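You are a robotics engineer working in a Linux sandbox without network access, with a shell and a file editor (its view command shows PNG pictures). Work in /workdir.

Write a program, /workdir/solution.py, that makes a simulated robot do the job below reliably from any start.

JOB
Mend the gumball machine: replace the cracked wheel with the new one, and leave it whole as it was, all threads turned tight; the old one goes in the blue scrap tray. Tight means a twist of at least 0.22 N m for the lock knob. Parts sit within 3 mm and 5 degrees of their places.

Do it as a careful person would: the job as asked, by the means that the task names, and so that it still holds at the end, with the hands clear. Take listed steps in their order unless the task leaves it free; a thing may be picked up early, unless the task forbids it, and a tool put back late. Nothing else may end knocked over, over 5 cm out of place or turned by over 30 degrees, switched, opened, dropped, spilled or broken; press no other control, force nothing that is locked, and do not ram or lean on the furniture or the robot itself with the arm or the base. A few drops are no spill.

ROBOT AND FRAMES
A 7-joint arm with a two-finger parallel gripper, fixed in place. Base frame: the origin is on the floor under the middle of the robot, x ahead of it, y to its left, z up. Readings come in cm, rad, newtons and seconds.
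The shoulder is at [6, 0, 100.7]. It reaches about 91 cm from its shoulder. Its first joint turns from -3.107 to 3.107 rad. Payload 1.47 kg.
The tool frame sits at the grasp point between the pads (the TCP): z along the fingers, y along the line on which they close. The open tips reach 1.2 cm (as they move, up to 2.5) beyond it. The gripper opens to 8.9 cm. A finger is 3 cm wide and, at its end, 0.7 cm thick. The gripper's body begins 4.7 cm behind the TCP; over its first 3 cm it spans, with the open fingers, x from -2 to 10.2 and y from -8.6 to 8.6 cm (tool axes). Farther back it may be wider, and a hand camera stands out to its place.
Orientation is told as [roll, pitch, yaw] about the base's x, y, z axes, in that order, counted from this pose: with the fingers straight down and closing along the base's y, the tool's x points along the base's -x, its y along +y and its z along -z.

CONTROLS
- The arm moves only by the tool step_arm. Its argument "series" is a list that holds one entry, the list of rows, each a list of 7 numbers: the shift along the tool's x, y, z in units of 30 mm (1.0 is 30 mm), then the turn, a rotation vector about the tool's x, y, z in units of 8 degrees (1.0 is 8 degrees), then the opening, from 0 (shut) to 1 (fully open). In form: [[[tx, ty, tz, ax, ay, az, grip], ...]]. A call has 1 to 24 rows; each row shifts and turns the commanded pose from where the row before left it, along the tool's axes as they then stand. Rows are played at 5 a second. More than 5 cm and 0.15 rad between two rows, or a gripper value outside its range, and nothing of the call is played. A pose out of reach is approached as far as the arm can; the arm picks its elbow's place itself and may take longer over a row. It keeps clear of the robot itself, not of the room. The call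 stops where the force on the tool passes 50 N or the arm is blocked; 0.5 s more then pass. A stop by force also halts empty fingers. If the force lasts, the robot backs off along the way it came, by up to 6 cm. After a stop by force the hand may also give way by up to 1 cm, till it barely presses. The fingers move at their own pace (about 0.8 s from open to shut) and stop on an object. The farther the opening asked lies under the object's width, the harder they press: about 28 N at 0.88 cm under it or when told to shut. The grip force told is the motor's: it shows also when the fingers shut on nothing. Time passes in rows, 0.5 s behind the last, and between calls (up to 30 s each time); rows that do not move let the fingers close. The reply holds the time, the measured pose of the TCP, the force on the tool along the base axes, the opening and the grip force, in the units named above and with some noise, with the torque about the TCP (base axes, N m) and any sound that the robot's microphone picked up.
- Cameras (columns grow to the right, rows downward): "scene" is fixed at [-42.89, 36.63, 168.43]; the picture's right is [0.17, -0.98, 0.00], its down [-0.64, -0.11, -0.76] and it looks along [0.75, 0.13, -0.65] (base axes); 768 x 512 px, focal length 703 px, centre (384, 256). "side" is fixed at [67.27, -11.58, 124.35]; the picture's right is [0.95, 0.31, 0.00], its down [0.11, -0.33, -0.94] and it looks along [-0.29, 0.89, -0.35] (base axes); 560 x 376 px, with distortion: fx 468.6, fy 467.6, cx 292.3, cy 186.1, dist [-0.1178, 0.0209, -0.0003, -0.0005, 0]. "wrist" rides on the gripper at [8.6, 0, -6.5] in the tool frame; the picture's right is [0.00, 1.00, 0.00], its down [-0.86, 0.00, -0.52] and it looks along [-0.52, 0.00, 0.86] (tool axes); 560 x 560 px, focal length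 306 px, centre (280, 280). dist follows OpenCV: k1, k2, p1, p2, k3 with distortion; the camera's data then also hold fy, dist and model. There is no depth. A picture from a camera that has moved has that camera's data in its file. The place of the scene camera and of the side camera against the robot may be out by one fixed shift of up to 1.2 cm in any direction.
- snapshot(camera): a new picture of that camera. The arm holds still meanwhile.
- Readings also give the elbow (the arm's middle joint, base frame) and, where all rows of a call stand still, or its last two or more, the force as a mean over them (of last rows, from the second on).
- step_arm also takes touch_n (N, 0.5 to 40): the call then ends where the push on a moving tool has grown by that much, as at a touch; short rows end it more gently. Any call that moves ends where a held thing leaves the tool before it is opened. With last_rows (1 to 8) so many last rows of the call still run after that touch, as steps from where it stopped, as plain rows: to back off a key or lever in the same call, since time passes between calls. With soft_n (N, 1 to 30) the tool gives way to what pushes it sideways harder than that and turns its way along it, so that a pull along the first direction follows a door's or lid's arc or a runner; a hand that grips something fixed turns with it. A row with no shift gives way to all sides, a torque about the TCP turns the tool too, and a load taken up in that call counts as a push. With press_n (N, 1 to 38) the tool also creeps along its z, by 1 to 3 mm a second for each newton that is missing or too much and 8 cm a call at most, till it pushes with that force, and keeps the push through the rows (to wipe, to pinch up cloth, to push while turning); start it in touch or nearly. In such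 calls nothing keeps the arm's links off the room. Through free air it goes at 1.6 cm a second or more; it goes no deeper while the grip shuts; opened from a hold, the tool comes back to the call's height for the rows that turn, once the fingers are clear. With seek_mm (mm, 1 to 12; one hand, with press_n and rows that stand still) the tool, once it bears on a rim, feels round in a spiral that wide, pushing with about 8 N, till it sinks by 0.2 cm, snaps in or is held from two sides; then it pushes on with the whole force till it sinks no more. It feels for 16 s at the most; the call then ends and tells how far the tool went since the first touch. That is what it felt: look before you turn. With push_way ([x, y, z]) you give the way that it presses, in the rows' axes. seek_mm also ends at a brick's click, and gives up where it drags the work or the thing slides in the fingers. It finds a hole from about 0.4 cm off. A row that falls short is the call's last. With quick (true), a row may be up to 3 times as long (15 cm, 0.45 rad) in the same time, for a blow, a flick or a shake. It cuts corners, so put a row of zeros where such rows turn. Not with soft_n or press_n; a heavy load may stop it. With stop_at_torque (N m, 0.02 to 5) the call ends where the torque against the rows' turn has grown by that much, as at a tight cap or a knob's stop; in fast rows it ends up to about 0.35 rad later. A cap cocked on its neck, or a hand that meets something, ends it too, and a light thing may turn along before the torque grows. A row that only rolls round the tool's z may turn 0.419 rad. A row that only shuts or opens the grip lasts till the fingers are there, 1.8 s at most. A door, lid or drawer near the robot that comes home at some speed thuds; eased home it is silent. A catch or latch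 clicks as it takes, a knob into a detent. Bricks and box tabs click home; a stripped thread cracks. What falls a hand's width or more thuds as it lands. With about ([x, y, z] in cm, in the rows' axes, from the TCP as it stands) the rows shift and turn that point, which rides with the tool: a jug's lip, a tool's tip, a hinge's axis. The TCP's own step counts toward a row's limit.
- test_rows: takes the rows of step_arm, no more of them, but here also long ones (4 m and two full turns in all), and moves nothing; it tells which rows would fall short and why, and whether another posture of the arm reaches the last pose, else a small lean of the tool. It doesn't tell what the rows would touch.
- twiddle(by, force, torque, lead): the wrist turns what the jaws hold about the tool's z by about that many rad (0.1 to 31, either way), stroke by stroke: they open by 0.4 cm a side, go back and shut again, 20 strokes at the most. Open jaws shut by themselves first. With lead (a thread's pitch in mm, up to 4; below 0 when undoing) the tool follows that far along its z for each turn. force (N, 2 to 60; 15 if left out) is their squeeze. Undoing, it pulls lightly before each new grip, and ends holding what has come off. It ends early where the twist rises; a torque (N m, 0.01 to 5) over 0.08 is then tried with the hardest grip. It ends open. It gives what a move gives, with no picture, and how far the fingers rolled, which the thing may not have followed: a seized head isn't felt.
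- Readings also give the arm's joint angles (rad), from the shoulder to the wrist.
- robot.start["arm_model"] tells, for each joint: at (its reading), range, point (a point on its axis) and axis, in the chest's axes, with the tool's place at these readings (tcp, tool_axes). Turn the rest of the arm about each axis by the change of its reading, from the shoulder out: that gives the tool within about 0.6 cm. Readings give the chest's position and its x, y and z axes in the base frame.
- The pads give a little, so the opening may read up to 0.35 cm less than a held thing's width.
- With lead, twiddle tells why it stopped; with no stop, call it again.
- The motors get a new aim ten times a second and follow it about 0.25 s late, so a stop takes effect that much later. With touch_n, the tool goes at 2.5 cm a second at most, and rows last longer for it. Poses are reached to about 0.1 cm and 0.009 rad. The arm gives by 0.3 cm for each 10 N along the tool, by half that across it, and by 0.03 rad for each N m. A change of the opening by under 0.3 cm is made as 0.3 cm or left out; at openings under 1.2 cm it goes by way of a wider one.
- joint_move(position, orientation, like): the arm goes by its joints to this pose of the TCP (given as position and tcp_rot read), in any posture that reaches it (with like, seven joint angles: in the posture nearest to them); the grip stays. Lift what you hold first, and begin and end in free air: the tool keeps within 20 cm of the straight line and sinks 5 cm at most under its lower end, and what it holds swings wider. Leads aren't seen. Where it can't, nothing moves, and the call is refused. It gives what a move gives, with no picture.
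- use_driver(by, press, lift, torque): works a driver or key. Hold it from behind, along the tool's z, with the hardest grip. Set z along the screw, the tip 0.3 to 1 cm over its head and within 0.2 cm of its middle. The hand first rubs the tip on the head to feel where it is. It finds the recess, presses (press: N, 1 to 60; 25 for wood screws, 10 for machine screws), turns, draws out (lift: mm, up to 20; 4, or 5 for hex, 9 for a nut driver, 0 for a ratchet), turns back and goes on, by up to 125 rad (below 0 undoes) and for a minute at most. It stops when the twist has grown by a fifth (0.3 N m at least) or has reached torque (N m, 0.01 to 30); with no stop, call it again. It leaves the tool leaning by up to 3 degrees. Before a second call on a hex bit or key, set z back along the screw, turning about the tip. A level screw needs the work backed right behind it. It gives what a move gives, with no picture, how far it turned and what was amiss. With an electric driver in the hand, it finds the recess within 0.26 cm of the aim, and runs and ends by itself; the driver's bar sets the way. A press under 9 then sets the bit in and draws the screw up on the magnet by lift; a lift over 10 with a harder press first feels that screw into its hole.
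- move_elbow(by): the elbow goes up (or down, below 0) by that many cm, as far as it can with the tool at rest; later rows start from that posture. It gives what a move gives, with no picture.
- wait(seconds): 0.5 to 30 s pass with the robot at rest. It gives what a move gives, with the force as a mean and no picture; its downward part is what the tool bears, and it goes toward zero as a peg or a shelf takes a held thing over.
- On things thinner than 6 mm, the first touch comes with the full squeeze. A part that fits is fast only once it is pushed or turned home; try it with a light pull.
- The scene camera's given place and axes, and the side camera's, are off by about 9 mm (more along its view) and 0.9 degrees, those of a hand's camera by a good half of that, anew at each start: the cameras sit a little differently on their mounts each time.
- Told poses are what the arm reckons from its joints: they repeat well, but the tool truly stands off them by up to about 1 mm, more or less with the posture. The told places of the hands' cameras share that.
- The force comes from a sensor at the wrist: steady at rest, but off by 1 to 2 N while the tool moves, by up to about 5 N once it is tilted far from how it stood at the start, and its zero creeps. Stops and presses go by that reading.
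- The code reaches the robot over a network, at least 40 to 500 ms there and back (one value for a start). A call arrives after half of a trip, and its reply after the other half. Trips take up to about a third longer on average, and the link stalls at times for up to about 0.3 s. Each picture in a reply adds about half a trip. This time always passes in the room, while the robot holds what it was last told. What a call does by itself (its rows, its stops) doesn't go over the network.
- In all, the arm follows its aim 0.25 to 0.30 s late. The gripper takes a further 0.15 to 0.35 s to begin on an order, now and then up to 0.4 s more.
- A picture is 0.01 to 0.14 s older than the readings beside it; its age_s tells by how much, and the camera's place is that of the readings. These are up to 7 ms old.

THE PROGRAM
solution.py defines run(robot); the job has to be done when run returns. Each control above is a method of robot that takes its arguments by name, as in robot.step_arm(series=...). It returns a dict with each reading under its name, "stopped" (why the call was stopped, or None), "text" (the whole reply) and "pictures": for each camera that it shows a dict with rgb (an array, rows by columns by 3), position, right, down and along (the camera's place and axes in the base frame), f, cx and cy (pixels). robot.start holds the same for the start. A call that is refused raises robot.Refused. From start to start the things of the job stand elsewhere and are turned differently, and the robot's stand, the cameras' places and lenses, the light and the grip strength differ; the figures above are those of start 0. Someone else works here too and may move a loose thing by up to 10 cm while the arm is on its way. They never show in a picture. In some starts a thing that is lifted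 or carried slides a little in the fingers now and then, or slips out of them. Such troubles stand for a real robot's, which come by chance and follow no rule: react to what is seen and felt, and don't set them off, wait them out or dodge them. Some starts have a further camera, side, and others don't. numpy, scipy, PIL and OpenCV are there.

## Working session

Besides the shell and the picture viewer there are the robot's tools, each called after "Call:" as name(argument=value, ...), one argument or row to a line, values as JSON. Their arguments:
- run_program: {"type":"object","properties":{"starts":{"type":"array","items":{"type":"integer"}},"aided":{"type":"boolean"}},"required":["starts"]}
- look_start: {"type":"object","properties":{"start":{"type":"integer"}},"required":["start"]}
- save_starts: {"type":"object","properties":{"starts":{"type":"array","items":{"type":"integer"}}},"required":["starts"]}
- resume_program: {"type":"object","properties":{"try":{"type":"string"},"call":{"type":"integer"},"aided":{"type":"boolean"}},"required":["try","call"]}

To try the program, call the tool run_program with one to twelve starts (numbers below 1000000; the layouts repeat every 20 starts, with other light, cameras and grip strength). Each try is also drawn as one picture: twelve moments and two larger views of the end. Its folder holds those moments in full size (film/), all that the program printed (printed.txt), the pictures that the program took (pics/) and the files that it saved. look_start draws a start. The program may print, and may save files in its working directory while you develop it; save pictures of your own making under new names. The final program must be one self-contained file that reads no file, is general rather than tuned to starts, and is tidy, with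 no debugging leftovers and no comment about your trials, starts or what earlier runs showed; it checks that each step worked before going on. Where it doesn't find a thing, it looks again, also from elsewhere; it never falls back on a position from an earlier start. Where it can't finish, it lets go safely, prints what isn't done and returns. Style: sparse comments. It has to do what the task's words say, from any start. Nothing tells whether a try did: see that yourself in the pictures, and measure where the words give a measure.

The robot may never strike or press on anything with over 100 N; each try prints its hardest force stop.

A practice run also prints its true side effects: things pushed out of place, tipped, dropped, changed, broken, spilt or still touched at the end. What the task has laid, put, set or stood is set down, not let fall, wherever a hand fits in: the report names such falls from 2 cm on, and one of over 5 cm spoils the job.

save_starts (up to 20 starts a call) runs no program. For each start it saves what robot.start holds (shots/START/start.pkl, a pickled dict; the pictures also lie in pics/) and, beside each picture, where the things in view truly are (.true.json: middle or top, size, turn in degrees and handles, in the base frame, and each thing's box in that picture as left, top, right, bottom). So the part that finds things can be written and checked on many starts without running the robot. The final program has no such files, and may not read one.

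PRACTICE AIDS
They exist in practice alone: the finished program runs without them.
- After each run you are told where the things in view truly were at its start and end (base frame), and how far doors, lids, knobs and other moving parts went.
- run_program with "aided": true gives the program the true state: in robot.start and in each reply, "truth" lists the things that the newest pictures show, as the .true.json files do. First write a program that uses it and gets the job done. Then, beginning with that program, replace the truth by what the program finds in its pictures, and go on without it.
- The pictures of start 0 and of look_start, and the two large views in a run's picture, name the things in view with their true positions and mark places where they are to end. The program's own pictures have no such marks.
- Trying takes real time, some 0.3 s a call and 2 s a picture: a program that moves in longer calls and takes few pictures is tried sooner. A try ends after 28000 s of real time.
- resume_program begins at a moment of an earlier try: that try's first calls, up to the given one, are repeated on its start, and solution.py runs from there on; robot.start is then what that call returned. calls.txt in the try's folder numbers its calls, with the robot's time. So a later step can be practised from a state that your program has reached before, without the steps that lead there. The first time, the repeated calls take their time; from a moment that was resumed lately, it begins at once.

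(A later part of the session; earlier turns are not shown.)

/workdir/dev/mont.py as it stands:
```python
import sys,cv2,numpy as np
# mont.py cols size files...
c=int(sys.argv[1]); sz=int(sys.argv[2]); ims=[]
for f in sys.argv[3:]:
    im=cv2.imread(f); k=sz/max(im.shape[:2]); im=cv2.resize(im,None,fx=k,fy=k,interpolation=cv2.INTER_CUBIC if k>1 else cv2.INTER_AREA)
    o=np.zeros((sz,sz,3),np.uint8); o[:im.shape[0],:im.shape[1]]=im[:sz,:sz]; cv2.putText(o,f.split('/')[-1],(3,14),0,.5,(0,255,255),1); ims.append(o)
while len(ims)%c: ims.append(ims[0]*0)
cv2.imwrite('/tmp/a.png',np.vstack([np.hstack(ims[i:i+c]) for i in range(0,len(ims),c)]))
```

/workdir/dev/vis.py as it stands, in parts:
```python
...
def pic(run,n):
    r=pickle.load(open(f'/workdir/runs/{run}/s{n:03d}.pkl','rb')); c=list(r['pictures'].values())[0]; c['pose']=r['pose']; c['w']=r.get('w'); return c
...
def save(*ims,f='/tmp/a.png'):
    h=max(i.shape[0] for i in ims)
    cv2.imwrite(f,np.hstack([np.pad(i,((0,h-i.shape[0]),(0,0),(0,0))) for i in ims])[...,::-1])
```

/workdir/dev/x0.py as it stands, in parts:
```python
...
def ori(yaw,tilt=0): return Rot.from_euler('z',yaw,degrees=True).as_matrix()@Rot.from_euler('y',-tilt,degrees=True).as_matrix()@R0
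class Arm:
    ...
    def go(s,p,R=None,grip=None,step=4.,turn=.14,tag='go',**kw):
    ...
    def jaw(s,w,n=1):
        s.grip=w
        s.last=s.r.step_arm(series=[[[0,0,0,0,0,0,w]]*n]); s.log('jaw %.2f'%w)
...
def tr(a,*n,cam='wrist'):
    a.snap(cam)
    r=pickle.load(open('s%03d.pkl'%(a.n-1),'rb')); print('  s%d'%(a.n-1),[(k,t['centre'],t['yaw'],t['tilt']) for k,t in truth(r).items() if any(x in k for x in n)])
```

Call:
resume_program(
  try="005_start6",
  call=45,
  aided=true,
)

```text
start 6: the program ran to its end; ended at 458 s after 57 calls; force stops 0; side effects: none; picture: runs/006_start6/film.png
truly, at the start (base frame, cm): new wheel middle [25.4, 56.8, 75.0], turned -77.0 degrees; baffle plate middle [35.3, 43.1, 81.5], turned -45.0 degrees; clear globe middle [35.3, 43.1, 85.9], turned -45.0 degrees; globe lid middle [35.3, 43.1, 91.3], turned -45.0 degrees; lock knob middle [35.3, 43.1, 93.4], turned -45.0 degrees; cracked wheel middle [35.3, 43.1, 79.6], turned -45.0 degrees; blue scrap tray top [8.7, 63.5, 74.4], turned -44.0 degrees; machine body middle [35.0, 42.8, 83.7], turned -45.0 degrees
truly, at the end (base frame, cm): new wheel middle [25.4, 56.8, 75.0], turned -77.0 degrees; baffle plate middle [35.3, 43.1, 81.5], turned -45.0 degrees; clear globe middle [35.4, 43.2, 85.9], turned -45.0 degrees; globe lid middle [29.4, 68.4, 75.0], turned -45.0 degrees; lock knob middle [20.3, 46.6, 75.0], turned -150.0 degrees; cracked wheel middle [35.4, 43.1, 79.6], turned -45.0 degrees; blue scrap tray top [8.7, 63.5, 74.4], turned -44.0 degrees; machine body middle [35.0, 42.8, 83.7], turned -45.0 degrees; blue scrap tray middle [8.7, 63.5, 75.1], turned -44.0 degrees
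et err [-0.04 -0.08  5.11] t 426.9 [29.6, 68.48, 80.11] [0.003, -0.002, 0.0] F [-0.5, 0.0, -0.2] M [0.0, -0.05, 0.0] w 2.53 25.6  
jaw 0.50 t 428.3 [29.61, 68.48, 80.12] [0.003, -0.004, 0.0] F [-0.5, 0.1, 0.2] M [0.0, -0.05, 0.0] w 4.44 0.1  
go err [-0.27 -0.16  0.05] t 429.5 [29.37, 68.4, 82.05] [0.007, -0.004, 0.0] F [0.3, -0.1, 0.1] M [0.02, 0.07, 0.0] w 4.44 0.0  
  s9 [('globe lid', [29.4, 68.4, 75.0], -45.0, 0)]
go err [ -3.36   7.11 -11.06] t 431.6 [31.94, 64.35, 88.94] [-0.002, 0.002, 0.0] F [-0.6, 0.3, -0.1] M [-0.04, -0.05, -0.01] w 4.44 0.1  
go err [ -3.23  21.14 -10.84] t 433.2 [32.07, 64.24, 89.16] [0.0, 0.002, 0.0] F [-0.3, -0.1, 0.0] M [0.02, -0.03, -0.01] w 7.15 0.0  
  s10 [('clear globe', [35.4, 43.2, 85.9], -45.0, 0), ('globe lid', [29.4, 68.4, 75.0], -45.0, 0)]
go err [-3.12 20.95 -3.04] t 434.7 [32.18, 64.05, 89.26] [0.0, 0.002, 0.0] F [-0.4, 0.2, -0.3] M [-0.03, -0.05, -0.01] w 7.15 0.0  
  s11 [('clear globe', [35.4, 43.2, 85.9], -45.0, 0), ('globe lid', [29.4, 68.4, 75.0], -45.0, 0)]
jaw 0.40 t 436.8 [32.18, 64.06, 89.27] [-0.009, 0.007, 0.0] F [-0.2, 0.0, -0.1] M [0.01, -0.01, 0.0] w 3.56 0.0  
  s12 [('clear globe', [35.4, 43.2, 85.9], -45.0, 0), ('globe lid', [29.4, 68.4, 75.0], -45.0, 0)]
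globe up err [-3.1  20.82 -6.63] t 438.3 [32.2, 63.92, 89.37] [-0.007, 0.007, 0.0] F [-0.3, 0.1, 0.2] M [-0.01, -0.03, -0.01] w 3.56 0.0  
  s13 [('baffle plate', [35.3, 43.1, 81.5], -45.0, 0), ('clear globe', [35.4, 43.2, 85.9], -45.0, 0), ('globe lid', [29.4, 68.4, 75.0], -45.0, 0)]
globe up err [ -2.98  20.57 -16.82] t 439.8 [32.32, 63.67, 89.68] [-0.009, 0.007, 0.0] F [-0.2, 0.4, 0.2] M [-0.05, -0.02, 0.0] w 3.56 0.0  
  s14 [('baffle plate', [35.3, 43.1, 81.5], -45.0, 0), ('clear globe', [35.4, 43.2, 85.9], -45.0, 0), ('globe lid', [29.4, 68.4, 75.0], -45.0, 0)]
  s15 [('clear globe', [35.4, 43.2, 85.9], -45.0, 0), ('globe lid', [29.4, 68.4, 75.0], -45.0, 0)]
x err [-2.1   1.73 -2.31] t 443.1 [45.22, 52.61, 104.19] [-0.015, 0.002, 0.0] F [-0.3, 0.3, 0.0] M [-0.03, -0.04, 0.0] w 3.56 0.0  
set err [-0.02 -0.07 -0.1 ] t 448.6 [47.3, 50.81, 83.9] [-0.015, 0.002, 0.0] F [-0.4, -0.3, 0.5] M [0.05, -0.04, 0.01] w 3.56 0.1  
jaw 0.90 t 450.3 [47.26, 50.84, 83.92] [-0.015, 0.002, 0.002] F [-0.6, 0.3, 0.3] M [-0.03, -0.08, 0.01] w 8.0 0.1  
  s16 [('clear globe', [35.4, 43.2, 85.9], -45.0, 0), ('globe lid', [29.4, 68.4, 75.0], -45.0, 0)]
  s17 [('baffle plate', [35.3, 43.1, 81.5], -45.0, 0)]
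  s18 [('baffle plate', [35.3, 43.1, 81.5], -45.0, 0)]
```

```bash
cd /workdir; head -26 runs/006_start6/printed.txt | cut -c1-210; ls runs/006_start6/pics | grep png | tr '\n' ' '; python3 dev/mont.py 4 450 $(ls runs/006_start6/pics/*wrist.png | sed -n '2,9p'); grep -n snapshot runs/006_start6/calls.txt | tr '\n' ' '
```

```text
jaw 0.20 t 389.9 [35.37, 43.19, 96.14] [-0.016, -0.014, 0.478] F [-0.4, -0.1, 0.3] M [0.03, -0.05, -0.01] w 2.69 20.9  
up err [ 0.01  0.01 -0.04] t 391.0 [35.38, 43.2, 96.3] [-0.016, -0.016, 0.478] F [-0.3, -0.2, -0.2] M [0.04, -0.03, -0.01] w 2.69 20.7  
up err [0.02 0.03 0.  ] t 392.0 [35.39, 43.22, 96.54] [-0.016, -0.014, 0.478] F [-0.2, -0.3, -0.4] M [0.05, -0.01, 0.0] w 2.69 20.7  
up err [ 0.    0.02 -0.01] t 393.1 [35.37, 43.21, 96.73] [-0.016, -0.014, 0.478] F [-0.4, -0.1, -0.7] M [0.02, -0.04, 0.0] w 2.69 20.8  
up err [ 0.    0.02 -0.02] t 394.1 [35.37, 43.21, 96.92] [-0.016, -0.014, 0.478] F [-0.5, 0.3, -0.5] M [-0.03, -0.05, 0.0] w 2.69 20.7  
  s0 [('lock knob', [35.4, 43.2, 94.8], -122.0, 0), ('machine body', [35.0, 42.8, 83.7], -45.0, 0)]
up err [-0.04  0.    0.03] t 396.6 [35.33, 43.19, 99.97] [-0.016, -0.014, 0.48] F [-0.5, 0.0, -0.5] M [0.01, -0.06, 0.0] w 2.69 20.7  
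  s1 [('lock knob', [35.3, 43.1, 97.8], -122.0, 0), ('machine body', [35.0, 42.8, 83.7], -45.0, 0)]
  s2 [('lock knob', [35.2, 43.1, 97.9], -149.0, 1)]
set err [-0.06 -0.05  2.15] t 404.6 [20.39, 46.59, 77.15] [0.002, 0.0, 0.0] F [-0.6, -0.4, 0.4] M [0.0, -0.08, 0.0] w 2.69 21.0 stopped in row 5: the force on the tool changed by as much as was asked; the comma
  s3 [('lock knob', [20.3, 46.6, 75.0], -150.0, 0)]
jaw 0.50 t 406.5 [20.39, 46.6, 77.15] [0.002, 0.0, 0.0] F [-0.4, 0.1, 0.1] M [-0.01, -0.04, 0.0] w 4.49 0.1  
  s4 [('lock knob', [20.3, 46.6, 75.0], -150.0, 0)]
  s5 [('globe lid', [35.3, 43.1, 91.3], -45.0, 0)]
  s6 [('globe lid', [35.3, 43.1, 91.3], -45.0, 0)]
jaw 0.15 t 417.7 [35.33, 43.17, 94.03] [0.0, 0.003, 0.002] F [-0.1, -0.2, 0.2] M [0.04, -0.02, 0.0] w 2.53 25.8  
  s7 [('globe lid', [35.4, 43.2, 91.4], -45.0, 0)]
lid up err [0.07 0.11 0.04] t 420.0 [35.37, 43.21, 99.04] [-0.002, 0.003, 0.002] F [-0.2, -0.1, -0.4] M [0.02, -0.03, 0.0] w 2.53 25.6  
  s8 [('clear globe', [35.4, 43.2, 85.9], -45.0, 0), ('globe lid', [35.4, 43.2, 96.4], -45.0, 0)]
x err [ 2.76 -5.68 -0.15] t 423.6 [32.4, 62.88, 98.85] [-0.005, -0.003, 0.002] F [-0.6, 0.1, -0.7] M [-0.02, -0.06, 0.0] w 2.53 25.5  
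set err [-0.04 -0.08  5.11] t 426.9 [29.6, 68.48, 80.11] [0.003, -0.002, 0.0] F [-0.5, 0.0, -0.2] M [0.0, -0.05, 0.0] w 2.53 25.6  
jaw 0.50 t 428.3 [29.61, 68.48, 80.12] [0.003, -0.004, 0.0] F [-0.5, 0.1, 0.2] M [0.0, -0.05, 0.0] w 4.44 0.1  
go err [-0.27 -0.16  0.05] t 429.5 [29.37, 68.4, 82.05] [0.007, -0.004, 0.0] F [0.3, -0.1, 0.1] M [0.02, 0.07, 0.0] w 4.44 0.0  
  s9 [('globe lid', [29.4, 68.4, 75.0], -45.0, 0)]
go err [ -3.36   7.11 -11.06] t 431.6 [31.94, 64.35, 88.94] [-0.002, 0.002, 0.0] F [-0.6, 0.3, -0.1] M [-0.04, -0.05, -0.01] w 4.44 0.1  
go err [ -3.23  21.14 -10.84] t 433.2 [32.07, 64.24, 89.16] [0.0, 0.002, 0.0] F [-0.3, -0.1, 0.0] M [0.02, -0.03, -0.01] w 7.15 0.0  
070_wrist.png 072_wrist.png 074_wrist.png 078_wrist.png 081_wrist.png 085_wrist.png 087_wrist.png 090_wrist.png 092_wrist.png 099_wrist.png 103_wrist.png 105_wrist.png 107_wrist.png 109_wrist.png 111_wrist.png 112_side.png 118_wrist.png 122_wrist.png 124_wrist.png 33:33 62.7 s snapshot 35:35 64.8 s snapshot 37:37 126.0 s snapshot 39:39 188.7 s snapshot 42:42 281.2 s snapshot 44:44 354.1 s snapshot 51:51 394.4 s snapshot 53:53 396.9 s snapshot 55:55 399.0 s snapshot 59:59 404.9 s snapshot 62:62 407.9 s snapshot 65:65 411.9 s snapshot 67:67 414.1 s snapshot 70:70 418.0 s snapshot 72:72 420.3 s snapshot 79:79 429.8 s snapshot 82:82 433.5 s snapshot 84:84 435.0 s snapshot 86:86 437.0 s snapshot 88:88 438.6 s snapshot 90:90 440.1 s snapshot 91:91 440.5 s snapshot 97:97 451.9 s snapshot 100:100 455.8 s snapshot 102:102 457.5 s snapshot 
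```

View /tmp/a.png

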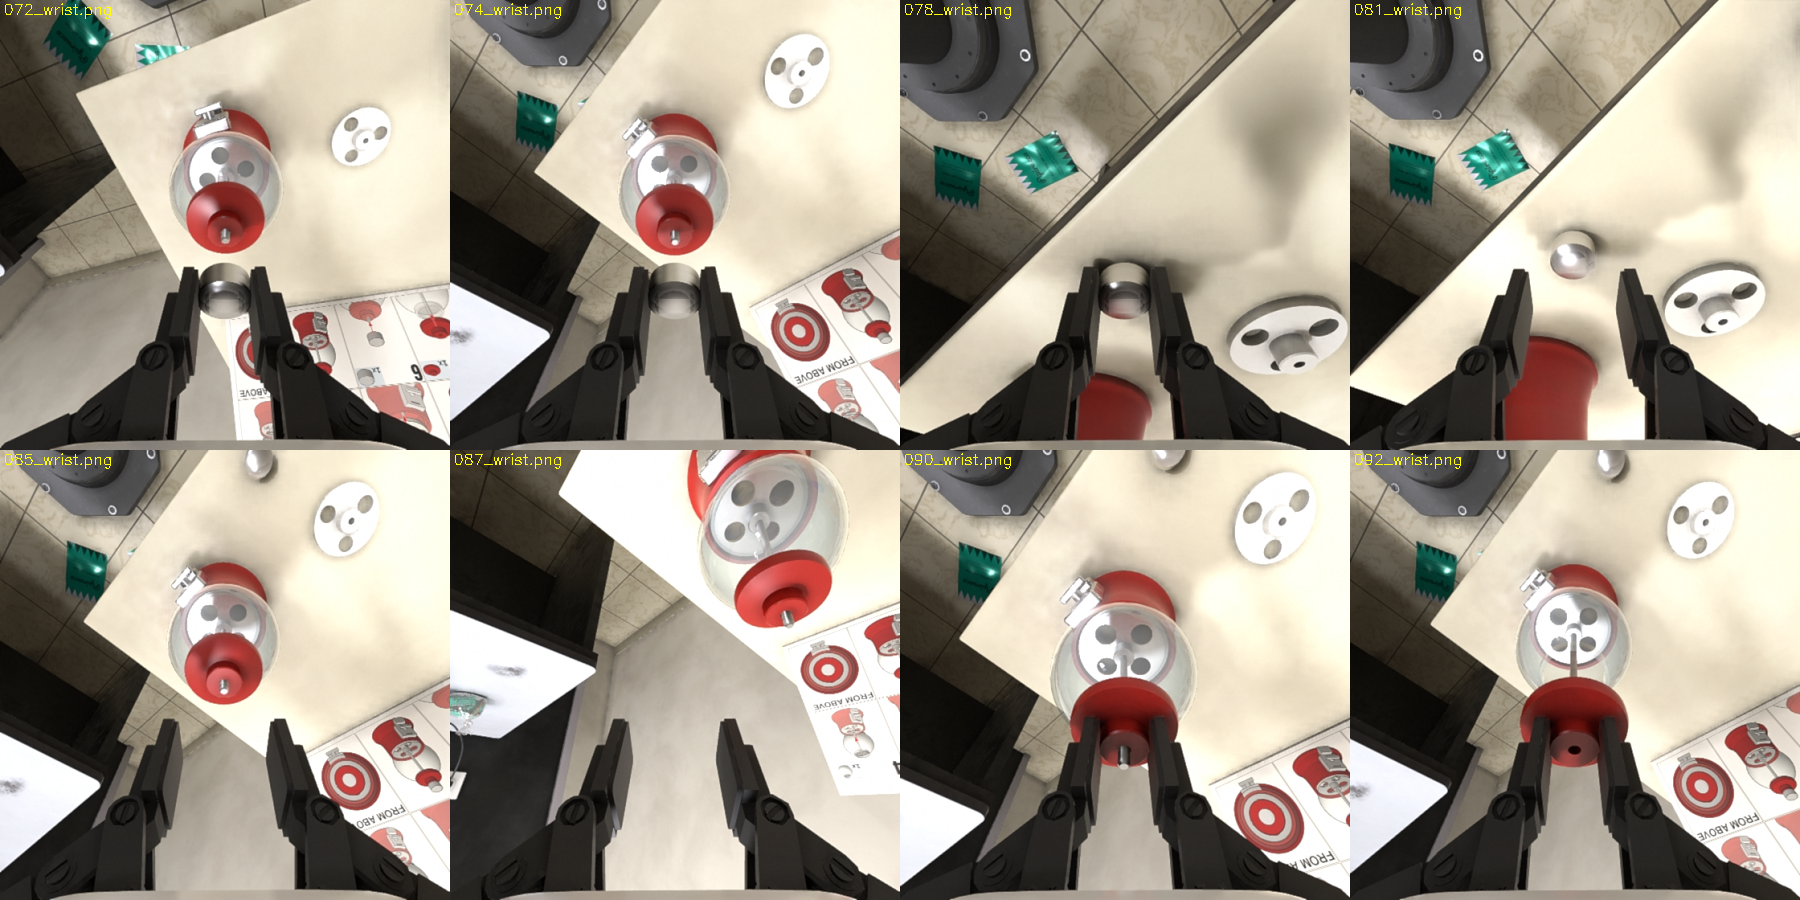

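```bash
cd /workdir; cat > dev/e5.py <<'E'
def run(robot):
    a=Arm(robot); a.grip=.15
    m=np.array([35.3,43.1,0])
    def at(z,u=0,v=0): return m+u*U+v*V+z*Z
    a.go(at(99,-6,-1)); a.go(at(99,-8,23)); a.go(at(80,-8,23)); a.go(at(75,-8,23),step=.3,touch_n=3,tag='set'); a.jaw(.5); a.go(at(82,-8,23)); tr(a,'lid')
    a.go(at(100,-8,20)); a.go(at(100),grip=.8); tr(a,'globe')
    def tilted(z,u=0,v=0,yaw=10,t=30,tip=2.55,x=0.):
        # lowest fingertip corner at height z; axis passes the tip line at tool x
        R=ori(yaw,t); p=at(0,u,v)-R@np.array([x,0,tip]); p[2]=z-(R@np.array([1.5,0,tip]))[2]; return p,R
    a.go(*tilted(96,t=15,tip=2.27)); tr(a,'globe')
    a.go(*tilted(89.6,t=15,tip=2.27),touch_n=3,step=1,tag='neck'); tr(a,'globe'); a.jaw(.42); tr(a,'globe')
    a.go(a.cp+3*Z,step=1,tag='globe up'); tr(a,'globe','baffle')
    a.go(a.cp+11*Z,step=2,tag='globe up'); tr(a,'globe','baffle');tr(a,'globe',cam='side')
    a.go(a.cp+15*U-3*V,tag='x');  a.go(a.cp-19*Z); a.go(a.cp-4*Z,step=.3,touch_n=3,tag='set'); tr(a,'globe'); a.jaw(.9); a.go(a.cp+7*Z); tr(a,'globe')
    a.go(a.cp+8*Z); a.go(at(104),ori(10)); tr(a,'baffle'); a.go(at(98)); tr(a,'baffle')
    p,R=tilted(81.1,x=.5); b=-R[:,0]*[1,1,0]; b/=np.linalg.norm(b)
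    a.go(at(100)-6*b,R,grip=.45); a.go(p+4*Z-4*b); tr(a,'baffle'); a.go(p+3*Z,touch_n=3,tag='in'); tr(a,'baffle');tr(a,'globe',cam='side'); a.go(p,touch_n=3,step=.5,tag='dn'); tr(a,'baffle')
    a.jaw(.08); tr(a,'baffle')
    for i in range(5): a.go(a.cp+3*Z,step=1,touch_n=6,tag='up'); tr(a,'baffle','body')
    tr(a,'wheel',cam='side')
E
cat dev/x0.py dev/e5.py > solution.py
```

```text
(no output)
```

Call:
resume_program(
  try="006_start6",
  call=71,
  aided=true,
)

```text
start 6: the program ran to its end; ended at 489 s after 54 calls; force stops 0; side effects: gm plate is still touched; picture: runs/007_start6/film.png
truly, at the start (base frame, cm): new wheel middle [25.4, 56.8, 75.0], turned -77.0 degrees; baffle plate middle [35.3, 43.1, 81.5], turned -45.0 degrees; clear globe middle [35.3, 43.1, 85.9], turned -45.0 degrees; globe lid middle [35.3, 43.1, 91.3], turned -45.0 degrees; lock knob middle [35.3, 43.1, 93.4], turned -45.0 degrees; cracked wheel middle [35.3, 43.1, 79.6], turned -45.0 degrees; blue scrap tray top [8.7, 63.5, 74.4], turned -44.0 degrees; machine body middle [35.0, 42.8, 83.7], turned -45.0 degrees
truly, at the end (base frame, cm): new wheel middle [25.4, 56.8, 75.0], turned -77.0 degrees; baffle plate middle [35.3, 43.0, 96.6], turned -45.0 degrees; clear globe middle [48.2, 51.6, 78.9], turned -45.0 degrees; globe lid middle [13.4, 53.7, 75.0], turned -45.0 degrees; lock knob middle [20.3, 46.6, 75.0], turned -150.0 degrees; cracked wheel middle [35.4, 43.1, 79.6], turned -45.0 degrees; blue scrap tray top [8.7, 63.5, 74.4], turned -44.0 degrees; machine body middle [35.0, 42.8, 83.7], turned -45.0 degrees; blue scrap tray middle [8.7, 63.5, 75.1], turned -44.0 degrees
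 on the tool changed by as much as was asked; the commanded pose now lies on the ro 
  s8 [('clear globe', [48.2, 51.6, 78.9], -45.0, 0), ('globe lid', [13.4, 53.7, 75.0], -45.0, 0)]
jaw 0.90 t 458.0 [47.46, 51.47, 85.22] [-0.002, -0.264, 0.175] F [-0.4, -0.2, 0.1] M [0.01, -0.01, 0.02] w 8.0 0.1  
  s9 [('clear globe', [48.2, 51.6, 78.9], -45.0, 0), ('globe lid', [13.4, 53.7, 75.0], -45.0, 0)]
  s10 [('baffle plate', [35.3, 43.1, 81.5], -45.0, 0)]
  s11 [('baffle plate', [35.3, 43.1, 81.5], -45.0, 0)]
  s12 [('baffle plate', [35.3, 43.1, 81.5], -45.0, 0)]
in err [-0.01 -0.01  0.  ] t 471.0 [34.46, 42.94, 87.06] [0.002, -0.524, 0.169] F [0.0, -0.8, -0.3] M [0.05, 0.02, 0.07] w 4.0 0.1  
  s13 [('baffle plate', [35.3, 43.1, 81.5], -45.0, 0)]
  s14 [('clear globe', [48.2, 51.6, 78.9], -45.0, 0), ('globe lid', [13.4, 53.7, 75.0], -45.0, 0)]
dn err [-0.03 -0.03  0.  ] t 473.9 [34.44, 42.92, 84.06] [0.002, -0.524, 0.169] F [-0.6, -1.0, -0.1] M [0.08, -0.02, 0.09] w 4.0 0.0  
  s15 [('baffle plate', [35.3, 43.1, 81.5], -45.0, 0)]
jaw 0.08 t 476.0 [34.44, 42.94, 84.09] [0.002, -0.524, 0.169] F [-0.3, -0.7, 0.1] M [0.05, 0.01, 0.09] w 1.77 25.4  
  s16 [('baffle plate', [35.4, 43.1, 81.5], -45.0, 0)]
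up err [-0.07  0.03  0.  ] t 478.5 [34.4, 42.98, 87.06] [0.004, -0.524, 0.169] F [-0.4, -1.2, -1.1] M [0.1, 0.01, 0.1] w 1.77 25.7  
  s17 [('baffle plate', [35.3, 43.1, 84.5], -45.0, 0), ('machine body', [35.0, 42.8, 83.7], -45.0, 0)]
up err [-0.06 -0.    0.02] t 481.0 [34.41, 42.95, 90.08] [0.004, -0.524, 0.169] F [-0.4, -1.0, -1.2] M [0.1, 0.0, 0.1] w 1.77 26.2  
  s18 [('baffle plate', [35.3, 43.1, 87.5], -45.0, 0), ('machine body', [35.0, 42.8, 83.7], -45.0, 0)]
up err [-0.03  0.01  0.08] t 483.4 [34.44, 42.96, 93.14] [0.004, -0.524, 0.169] F [-0.3, -0.7, -1.3] M [0.09, 0.04, 0.1] w 1.77 26.3  
  s19 [('baffle plate', [35.4, 43.1, 90.6], -45.0, 0), ('machine body', [35.0, 42.8, 83.7], -45.0, 0)]
up err [-0.06 -0.02  0.07] t 485.9 [34.41, 42.93, 96.13] [0.002, -0.524, 0.169] F [0.0, -0.7, -1.2] M [0.04, 0.04, 0.07] w 1.77 25.8  
  s20 [('baffle plate', [35.4, 43.1, 93.6], -45.0, 0), ('machine body', [35.0, 42.8, 83.7], -45.0, 0)]
up err [-0.04 -0.07  0.09] t 488.4 [34.43, 42.88, 99.15] [0.002, -0.524, 0.169] F [-0.5, -1.1, -1.1] M [0.09, -0.01, 0.1] w 1.77 25.9  
  s21 [('baffle plate', [35.3, 43.0, 96.6], -45.0, 0), ('machine body', [35.0, 42.8, 83.7], -45.0, 0)]
  s22 [('new wheel', [25.4, 56.8, 75.0], -77.0, 0), ('cracked wheel', [35.4, 43.1, 79.6], -45.0, 0)]
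```

```bash
cd /workdir; head -20 runs/007_start6/printed.txt | cut -c1-200; cat > dev/ms.py <<'E'
import sys; sys.path.insert(0,'/workdir/dev')
from vis import *
run=sys.argv[1]; c=int(sys.argv[2]); sz=int(sys.argv[3]); ims=[]
for n in sys.argv[4:]:
    im=pic(run,int(n))['rgb']; k=sz/max(im.shape[:2]); im=cv2.resize(im,None,fx=k,fy=k,interpolation=cv2.INTER_CUBIC if k>1 else cv2.INTER_AREA)
    o=np.zeros((sz,sz,3),np.uint8); o[:im.shape[0],:im.shape[1]]=im[:sz,:sz]; cv2.putText(o,n,(3,18),0,.7,(0,255,255),2); ims.append(o)
while len(ims)%c: ims.append(ims[0]*0)
save(np.vstack([np.hstack(ims[i:i+c]) for i in range(0,len(ims),c)]))
E
python3 dev/ms.py 007_start6 4 450 1 4 6 9 11 14 16 21
```

```text
set err [0.02 0.04 2.71] t 428.2 [13.4, 53.75, 77.71] [-0.002, 0.003, 0.002] F [-0.2, 0.1, 0.2] M [0.01, -0.01, 0.0] w 2.53 25.7 stopped in row 10: the force on the tool changed by as much as was aske
jaw 0.50 t 429.6 [13.4, 53.74, 77.71] [-0.002, 0.003, 0.002] F [-0.4, 0.1, 0.1] M [-0.01, -0.05, 0.0] w 4.44 0.1  
  s0 [('globe lid', [13.4, 53.7, 75.0], -45.0, 0)]
  s1 [('clear globe', [35.4, 43.2, 85.9], -45.0, 0), ('globe lid', [13.4, 53.7, 75.0], -45.0, 0)]
  s2 [('clear globe', [35.4, 43.2, 85.9], -45.0, 0), ('globe lid', [13.4, 53.7, 75.0], -45.0, 0)]
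neck err [-0.08  0.05  0.06] t 440.9 [34.64, 43.05, 92.24] [-0.005, -0.262, 0.174] F [-0.3, -0.7, -0.3] M [0.08, -0.01, 0.03] w 7.15 0.1  
  s3 [('clear globe', [35.4, 43.2, 85.9], -45.0, 0), ('globe lid', [13.4, 53.7, 75.0], -45.0, 0)]
jaw 0.42 t 443.1 [34.63, 43.04, 92.26] [-0.004, -0.262, 0.174] F [-0.6, -0.9, -0.2] M [0.07, -0.05, 0.02] w 5.15 26.1  
  s4 [('clear globe', [35.4, 43.1, 85.9], -45.0, 0), ('globe lid', [13.4, 53.7, 75.0], -45.0, 0)]
globe up err [-0.03 -0.02  0.07] t 445.0 [34.69, 42.98, 95.25] [-0.005, -0.262, 0.174] F [-0.2, -0.4, -1.2] M [0.04, 0.0, 0.02] w 5.15 25.8  
  s5 [('baffle plate', [35.3, 43.1, 81.5], -45.0, 0), ('clear globe', [35.4, 43.1, 88.9], -45.0, 0), ('globe lid', [13.4, 53.7, 75.0], -45.0, 0)]
globe up err [-0.07 -0.05  0.1 ] t 447.5 [34.65, 42.95, 106.28] [-0.002, -0.262, 0.175] F [-0.3, -0.4, -1.3] M [0.04, -0.01, 0.02] w 5.15 26.6  
  s6 [('baffle plate', [35.3, 43.1, 81.5], -45.0, 0), ('clear globe', [35.4, 43.1, 99.9], -45.0, 0), ('globe lid', [13.4, 53.7, 75.0], -45.0, 0)]
  s7 [('clear globe', [35.4, 43.1, 99.9], -45.0, 0), ('globe lid', [13.4, 53.7, 75.0], -45.0, 0)]
x err [-0.13 -0.05  0.18] t 450.8 [47.32, 51.43, 106.36] [-0.002, -0.264, 0.175] F [-0.4, -0.2, -0.9] M [0.0, -0.01, 0.02] w 5.15 25.8  
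set err [ 0.01 -0.    2.05] t 456.1 [47.46, 51.48, 85.23] [-0.002, -0.264, 0.175] F [-0.3, -0.5, 0.4] M [0.09, -0.04, 0.05] w 5.15 26.0 stopped in row 9: the force on the tool changed by as much as wa
  s8 [('clear globe', [48.2, 51.6, 78.9], -45.0, 0), ('globe lid', [13.4, 53.7, 75.0], -45.0, 0)]
jaw 0.90 t 458.0 [47.46, 51.47, 85.22] [-0.002, -0.264, 0.175] F [-0.4, -0.2, 0.1] M [0.01, -0.01, 0.02] w 8.0 0.1  
  s9 [('clear globe', [48.2, 51.6, 78.9], -45.0, 0), ('globe lid', [13.4, 53.7, 75.0], -45.0, 0)]
  s10 [('baffle plate', [35.3, 43.1, 81.5], -45.0, 0)]
```

View /tmp/a.png

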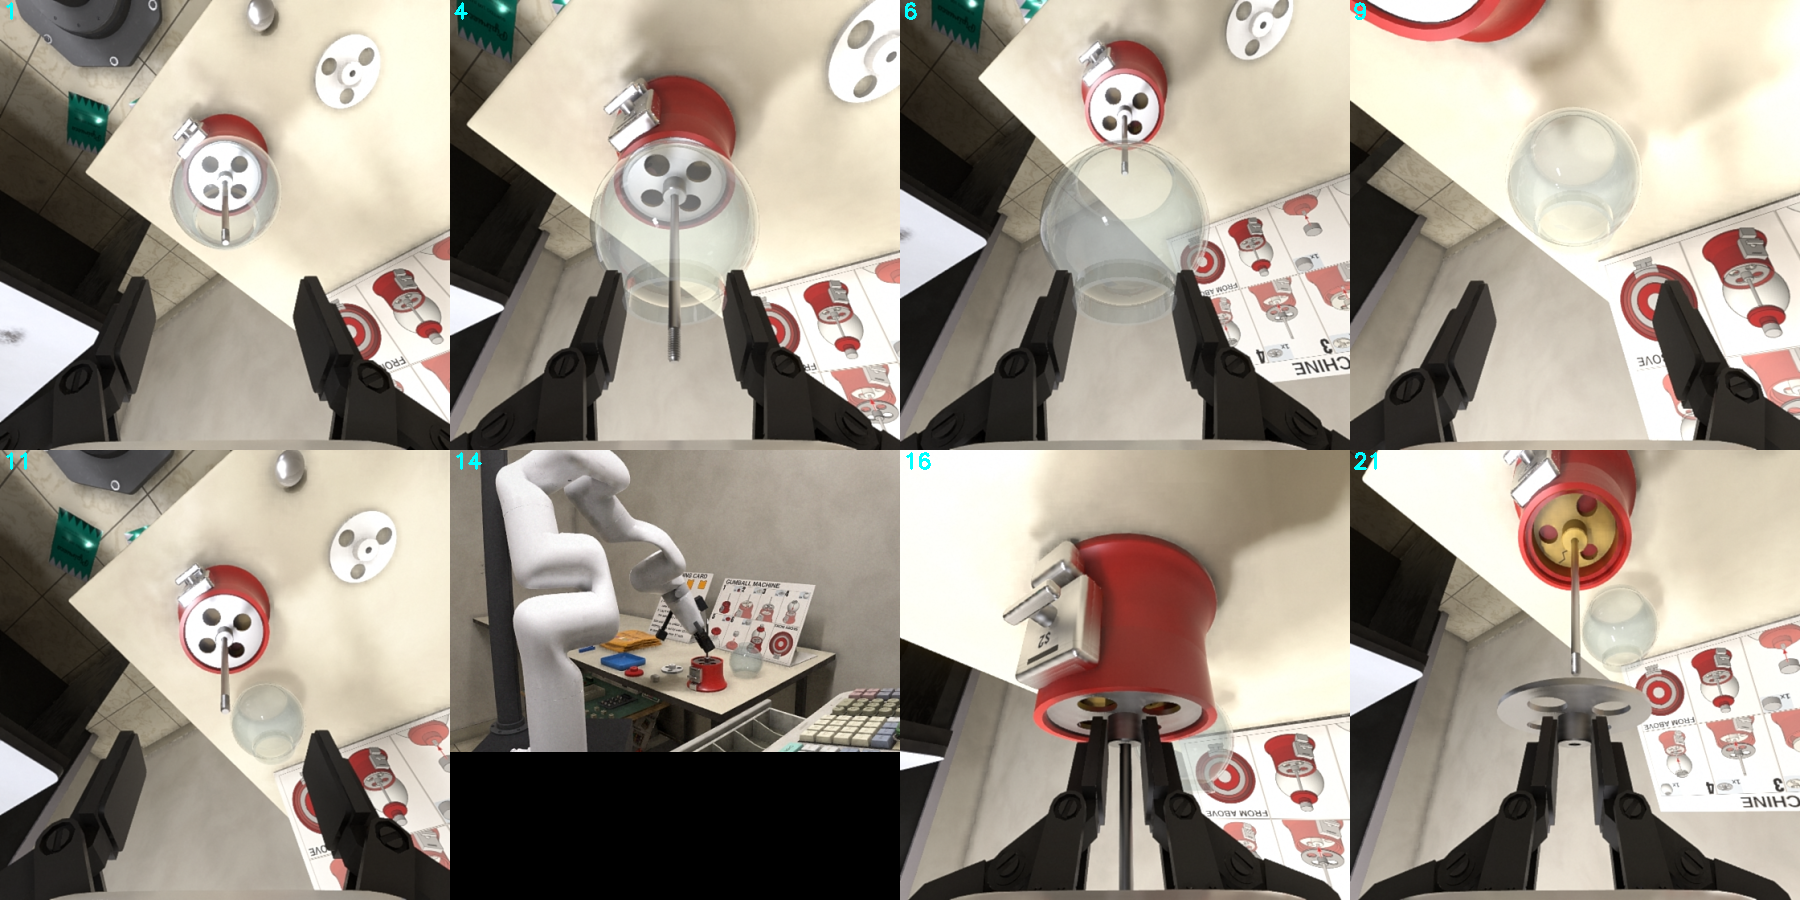

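```bash
cd /workdir; tail -4 runs/007_start6/calls.txt | tr '\n' ';'; cat > dev/e6.py <<'E'
def run(robot):
    a=Arm(robot); a.grip=.08
    R=ori(10,30); p0=np.array([34.45,42.95,97.3]); ex=np.array([np.cos(.1745),np.sin(.1745),0]); ey=np.cross(Z,ex)
    a.go(p0,R)
    def F(): return a.last['contact_force']
    for d in [(0,0),(.1,0),(.2,0),(.3,0),(-.1,0),(-.2,0),(-.3,0),(0,.1),(0,.2),(0,.3),(0,-.1),(0,-.2),(0,-.3)]:
        p=p0+d[0]*ex+d[1]*ey
        a.go(p,R); e=a.p-p0
        a.cp=p; rows=[[*(R.T@[0,0,-.15]/3),0,0,0,.08]]*12
        a.last=robot.step_arm(series=[rows],touch_n=3); e2=a.p-p0
        print(d,'pre %.2f %.2f'%(e@ex,e@ey),'post %.2f %.2f z %.2f'%(e2@ex,e2@ey,a.p[2]),F(),'STOP' if a.last['stopped'] else '')
        a.cp=a.p if a.last['stopped'] else p-1.8*Z
        a.go(np.array([a.cp[0],a.cp[1],97.5]),step=1)
    tr(a,'baffle','body')
    a.go(p0); a.go(p0-2.5*Z,step=.3,touch_n=3,tag='on')
    for k in range(1,6):
        a.go(p0-2.5*Z+.1*k*ey,tag='side')
    tr(a,'baffle','body'); a.go(p0-2.5*Z,tag='back'); tr(a,'baffle','body')
E
cat dev/x0.py dev/e6.py > solution.py
```

```text
122 486.2 s snapshot;123 488.4 s step_arm;124 488.7 s snapshot;125 489.2 s snapshot;
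```

Call:
resume_program(
  try="007_start6",
  call=123,
  aided=true,
)

```text
start 6: the program ran to its end; ended at 556 s after 51 calls; force stops 0; side effects: gm plate is still touched; picture: runs/008_start6/film.png
truly, at the start (base frame, cm): new wheel middle [25.4, 56.8, 75.0], turned -77.0 degrees; baffle plate middle [35.3, 43.1, 81.5], turned -45.0 degrees; clear globe middle [35.3, 43.1, 85.9], turned -45.0 degrees; globe lid middle [35.3, 43.1, 91.3], turned -45.0 degrees; lock knob middle [35.3, 43.1, 93.4], turned -45.0 degrees; cracked wheel middle [35.3, 43.1, 79.6], turned -45.0 degrees; blue scrap tray top [8.7, 63.5, 74.4], turned -44.0 degrees; machine body middle [35.0, 42.8, 83.7], turned -45.0 degrees
truly, at the end (base frame, cm): new wheel middle [25.4, 56.8, 75.0], turned -77.0 degrees; baffle plate middle [35.3, 43.2, 92.2], turned -58.0 degrees; clear globe middle [48.2, 51.6, 78.9], turned -45.0 degrees; globe lid middle [13.4, 53.7, 75.0], turned -45.0 degrees; lock knob middle [20.3, 46.6, 75.0], turned -150.0 degrees; cracked wheel middle [35.4, 43.1, 79.6], turned -45.0 degrees; blue scrap tray top [8.7, 63.5, 74.4], turned -44.0 degrees; machine body middle [35.0, 42.8, 83.7], turned -45.0 degrees; blue scrap tray middle [8.7, 63.5, 75.1], turned -44.0 degrees; gumball machine leaflet middle [57.6, 79.9, 87.3], turned -49.0 degrees
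(0, 0) pre -0.04 -0.00 post 0.03 0.00 z 95.49 [-0.2, -0.9, -0.9] 
(0.1, 0) pre 0.15 0.04 post 0.12 0.05 z 96.62 [-0.1, -1.1, -1.3] STOP
(0.2, 0) pre 0.20 0.02 post 0.22 0.00 z 96.62 [-0.5, -0.9, -1.1] STOP
(0.3, 0) pre 0.38 0.06 post 0.27 0.05 z 96.49 [-0.8, -1.0, -0.9] STOP
(-0.1, 0) pre 0.01 -0.07 post 0.12 0.01 z 96.59 [0.8, 0.1, -1.6] STOP
(-0.2, 0) pre -0.26 -0.05 post -0.25 -0.01 z 96.92 [0.1, -0.6, 0.5] STOP
(-0.3, 0) pre -0.30 -0.07 post -0.30 -0.01 z 96.92 [-0.3, -1.2, 0.6] STOP
(0, 0.1) pre -0.06 0.09 post 0.06 0.03 z 96.78 [1.1, -1.0, 0.8] STOP
(0, 0.2) pre -0.05 0.27 post 0.01 0.27 z 96.86 [0.1, -0.9, 0.4] STOP
(0, 0.3) pre -0.04 0.28 post 0.03 0.29 z 96.85 [-0.1, -0.9, 0.3] STOP
(0, -0.1) pre -0.07 -0.06 post -0.01 -0.12 z 96.86 [0.5, -0.9, 1.6] STOP
(0, -0.2) pre -0.00 -0.19 post 0.06 -0.15 z 96.82 [0.4, 0.1, 0.0] STOP
(0, -0.3) pre -0.06 -0.36 post 0.02 -0.32 z 96.87 [0.2, -0.9, 0.3] STOP
  s0 [('baffle plate', [35.2, 42.7, 95.0], -57.0, 12), ('machine body', [35.0, 42.7, 83.7], -45.0, 0)]
on err [-0.06  0.02  2.08] t 548.1 [34.39, 42.97, 96.88] [-0.006, -0.524, 0.173] F [-0.1, -1.0, 0.7] M [0.06, 0.05, 0.08] w 1.68 25.8 stopped in row 4: the force on the tool changed by as much as was asked; the commanded pose now lies on the ro 
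side err [ 0.01 -0.04  0.07] t 549.4 [34.44, 43.01, 94.87] [0.0, -0.524, 0.171] F [-0.8, -1.9, 1.6] M [0.07, 0.03, 0.08] w 1.68 25.6  
side err [ 0.01 -0.14  0.05] t 550.4 [34.43, 43.01, 94.85] [0.0, -0.523, 0.169] F [2.2, -1.9, 0.3] M [0.1, 0.01, 0.1] w 1.68 25.7  
side err [ 0.03 -0.19 -0.01] t 551.4 [34.43, 43.06, 94.79] [-0.003, -0.524, 0.169] F [2.5, -3.6, 0.2] M [0.05, -0.03, 0.08] w 1.68 25.5  
side err [ 0.05 -0.28 -0.02] t 552.4 [34.43, 43.06, 94.78] [-0.003, -0.522, 0.169] F [1.3, -4.7, 1.1] M [0.0, 0.02, 0.06] w 1.68 25.4  
side err [-0.   -0.1  -0.01] t 553.5 [34.36, 43.34, 94.79] [-0.009, -0.52, 0.169] F [1.6, -7.0, 1.8] M [-0.09, 0.0, 0.03] w 1.68 25.1  
  s1 [('baffle plate', [35.3, 43.5, 92.2], -58.0, 3), ('machine body', [34.9, 42.9, 83.8], -45.0, 1)]
back err [-0.01  0.11 -0.05] t 555.0 [34.44, 43.06, 94.75] [-0.002, -0.52, 0.169] F [1.8, -2.6, -1.9] M [-0.01, 0.0, 0.05] w 1.68 25.4  
  s2 [('baffle plate', [35.3, 43.2, 92.2], -58.0, 3), ('machine body', [35.0, 42.8, 83.7], -45.0, 0)]
```

```bash
cd /workdir; sed -n '104,116p' runs/007_start6/calls.txt | tr '\n' ';'; cat > dev/e7.py <<'E'
def run(robot):
    a=Arm(robot); a.grip=.45
    m=np.array([35.33,43.11,0])
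    def at(z,u=0,v=0): return m+u*U+v*V+z*Z
    def tilted(z,u=0,v=0,yaw=10,t=30,tip=2.55,x=0.):
        R=ori(yaw,t); p=at(0,u,v)-R@np.array([x,0,tip]); p[2]=z-(R@np.array([1.5,0,tip]))[2]; return p,R
    p,R=tilted(81.0,x=1.15)
    ex=np.array([np.cos(.1745),np.sin(.1745),0]); ey=np.cross(Z,ex)
    a.go(p+2*Z,R,touch_n=3,tag='in'); a.go(p,touch_n=3,step=.3,tag='dn')
    a.jaw(0); tr(a,'baffle'); pg=a.p
    a.go(a.cp+13.2*Z,step=1,touch_n=6,tag='up'); tr(a,'baffle','body')
    p0=np.array([pg[0],pg[1],pg[2]+12.7+.25]); down=[float(x) for x in R.T@-Z]
    def rep(tag):
        e=a.p-p0; print(tag,'%.2f %.2f %.2f'%(e@ex,e@ey,e[2]+.25),a.last['contact_force'],a.last['time'],(a.last['stopped'] or '')[:200],a.last['text'].split('1.0]]')[-1])
    def up():
        a.cp=a.p; a.go(np.array([a.cp[0],a.cp[1],p0[2]+.2]),step=1); tr(a,'baffle')
    for d in [(0,.25),(.25,0),(-.25,0)]:
        a.go(p0+d[0]*ex+d[1]*ey); rep('pre')
        a.last=robot.step_arm(series=[[[*(R.T@[0,0,-.04]/3),0,0,0,0]]*20],touch_n=1.5); rep('touch'); up()
    for d in [(0,0),(0,.25)]:
        a.go(p0+d[0]*ex+d[1]*ey); rep('pre')
        a.last=robot.step_arm(series=[[[0,0,0,0,0,0,0]]*4],press_n=2,push_way=down); rep('press'); up()
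    for d in [(0,.25),(.25,0),(-.2,-.1)]:
        a.go(p0+d[0]*ex+d[1]*ey); rep('pre')
        a.last=robot.step_arm(series=[[[0,0,0,0,0,0,0]]*4],press_n=3,push_way=down,seek_mm=4); rep('seek'); tr(a,'baffle','body'); up()
E
cat dev/x0.py dev/e7.py > solution.py
```

```text
104 464.7 s snapshot;105 466.6 s step_arm;106 468.0 s step_arm;107 468.3 s snapshot;108 471.0 s step_arm;109 471.3 s snapshot;110 471.7 s snapshot;111 473.9 s step_arm;112 474.2 s snapshot;113 476.0 s step_arm;114 476.3 s snapshot;115 478.5 s step_arm;116 478.8 s snapshot;
```

Call:
resume_program(
  try="007_start6",
  call=108,
  aided=true,
)

```text
start 6: the program ran to its end; ended at 553 s after 41 calls; force stops 0; side effects: gm plate is still touched; picture: runs/009_start6/film.png
truly, at the start (base frame, cm): new wheel middle [25.4, 56.8, 75.0], turned -77.0 degrees; baffle plate middle [35.3, 43.1, 81.5], turned -45.0 degrees; clear globe middle [35.3, 43.1, 85.9], turned -45.0 degrees; globe lid middle [35.3, 43.1, 91.3], turned -45.0 degrees; lock knob middle [35.3, 43.1, 93.4], turned -45.0 degrees; cracked wheel middle [35.3, 43.1, 79.6], turned -45.0 degrees; blue scrap tray top [8.7, 63.5, 74.4], turned -44.0 degrees; machine body middle [35.0, 42.8, 83.7], turned -45.0 degrees
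truly, at the end (base frame, cm): new wheel middle [25.4, 56.8, 75.0], turned -77.0 degrees; baffle plate middle [35.4, 43.1, 94.7], turned -56.0 degrees; clear globe middle [48.2, 51.6, 78.9], turned -45.0 degrees; globe lid middle [13.4, 53.7, 75.0], turned -45.0 degrees; lock knob middle [20.3, 46.6, 75.0], turned -150.0 degrees; cracked wheel middle [35.4, 43.1, 79.6], turned -45.0 degrees; blue scrap tray top [8.7, 63.5, 74.4], turned -44.0 degrees; machine body middle [35.0, 42.8, 83.7], turned -45.0 degrees; blue scrap tray middle [8.7, 63.5, 75.1], turned -44.0 degrees; gumball machine leaflet middle [57.6, 79.9, 87.3], turned -49.0 degrees
 [('baffle plate', [35.3, 43.1, 94.8], -45.0, 0), ('machine body', [35.0, 42.8, 83.7], -45.0, 0)]
pre -0.02 0.28 0.35 [-0.2, -1.0, -0.9] 484.3  
touch 0.00 0.23 -0.08 [0.1, -1.4, 0.1] 488.1 stopped in row 15: the force on the tool changed by as much as was asked; the commanded pose now lies on the row's line, as far along as the tool got 
stopped in row 15: the force on the tool changed by as much as was asked; the commanded pose now lies on the row's line, as far along as the tool got
  s2 [('baffle plate', [35.3, 43.3, 94.7], -45.0, 0)]
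pre 0.19 0.01 0.22 [-0.1, -1.1, -1.2] 490.6  
touch 0.18 -0.01 -0.08 [-0.5, -1.2, -0.9] 493.9 stopped in row 13: the force on the tool changed by as much as was asked; the commanded pose now lies on the row's line, as far along as the tool got 
stopped in row 13: the force on the tool changed by as much as was asked; the commanded pose now lies on the row's line, as far along as the tool got
  s3 [('baffle plate', [35.6, 43.2, 94.8], -45.0, 0)]
pre -0.21 0.07 0.25 [0.2, -0.9, -1.2] 496.4  
touch -0.22 -0.01 -0.07 [0.1, -0.6, -0.1] 499.7 stopped in row 12: the force on the tool changed by as much as was asked; the commanded pose now lies on the row's line, as far along as the tool got 
stopped in row 12: the force on the tool changed by as much as was asked; the commanded pose now lies on the row's line, as far along as the tool got
  s4 [('baffle plate', [35.1, 43.1, 94.7], -45.0, 0)]
pre -0.10 0.03 0.29 [-0.2, -0.9, -1.0] 502.2  
press 0.00 0.08 -0.15 [-0.2, -1.0, -0.8] 503.8  
  s5 [('baffle plate', [35.3, 43.2, 94.7], -45.0, 0)]
pre -0.02 0.20 0.32 [-0.3, -0.9, -1.2] 506.3  
press -0.05 0.20 -0.08 [-0.3, -1.1, -1.5] 507.9  
  s6 [('baffle plate', [35.3, 43.3, 94.7], -45.0, 0)]
pre 0.01 0.30 0.32 [-0.2, -1.0, -1.1] 510.5  
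seek -0.00 0.05 -4.81 [-0.4, -0.7, -1.1] 521.5  
  s7 [('baffle plate', [35.3, 43.1, 89.4], -45.0, 1), ('machine body', [35.0, 42.8, 83.7], -45.0, 0)]
  s8 [('baffle plate', [35.3, 43.2, 94.7], -46.0, 1)]
pre 0.25 -0.00 0.22 [-0.3, -0.6, -1.1] 525.6  
seek 0.09 0.03 -4.44 [0.0, -0.5, -1.0] 534.9  
  s9 [('baffle plate', [35.4, 43.1, 89.8], -56.0, 3), ('machine body', [35.0, 42.8, 83.7], -45.0, 0)]
  s10 [('baffle plate', [35.3, 43.0, 94.8], -56.0, 3)]
pre -0.23 -0.13 0.29 [-0.1, -0.7, -1.0] 538.9  
seek 0.06 0.05 -4.51 [-0.2, -0.8, -0.5] 549.7  
  s11 [('baffle plate', [35.4, 43.1, 89.8], -56.0, 2), ('machine body', [35.0, 42.8, 83.7], -45.0, 0)]
  s12 [('baffle plate', [35.4, 43.1, 94.7], -56.0, 2)]
```

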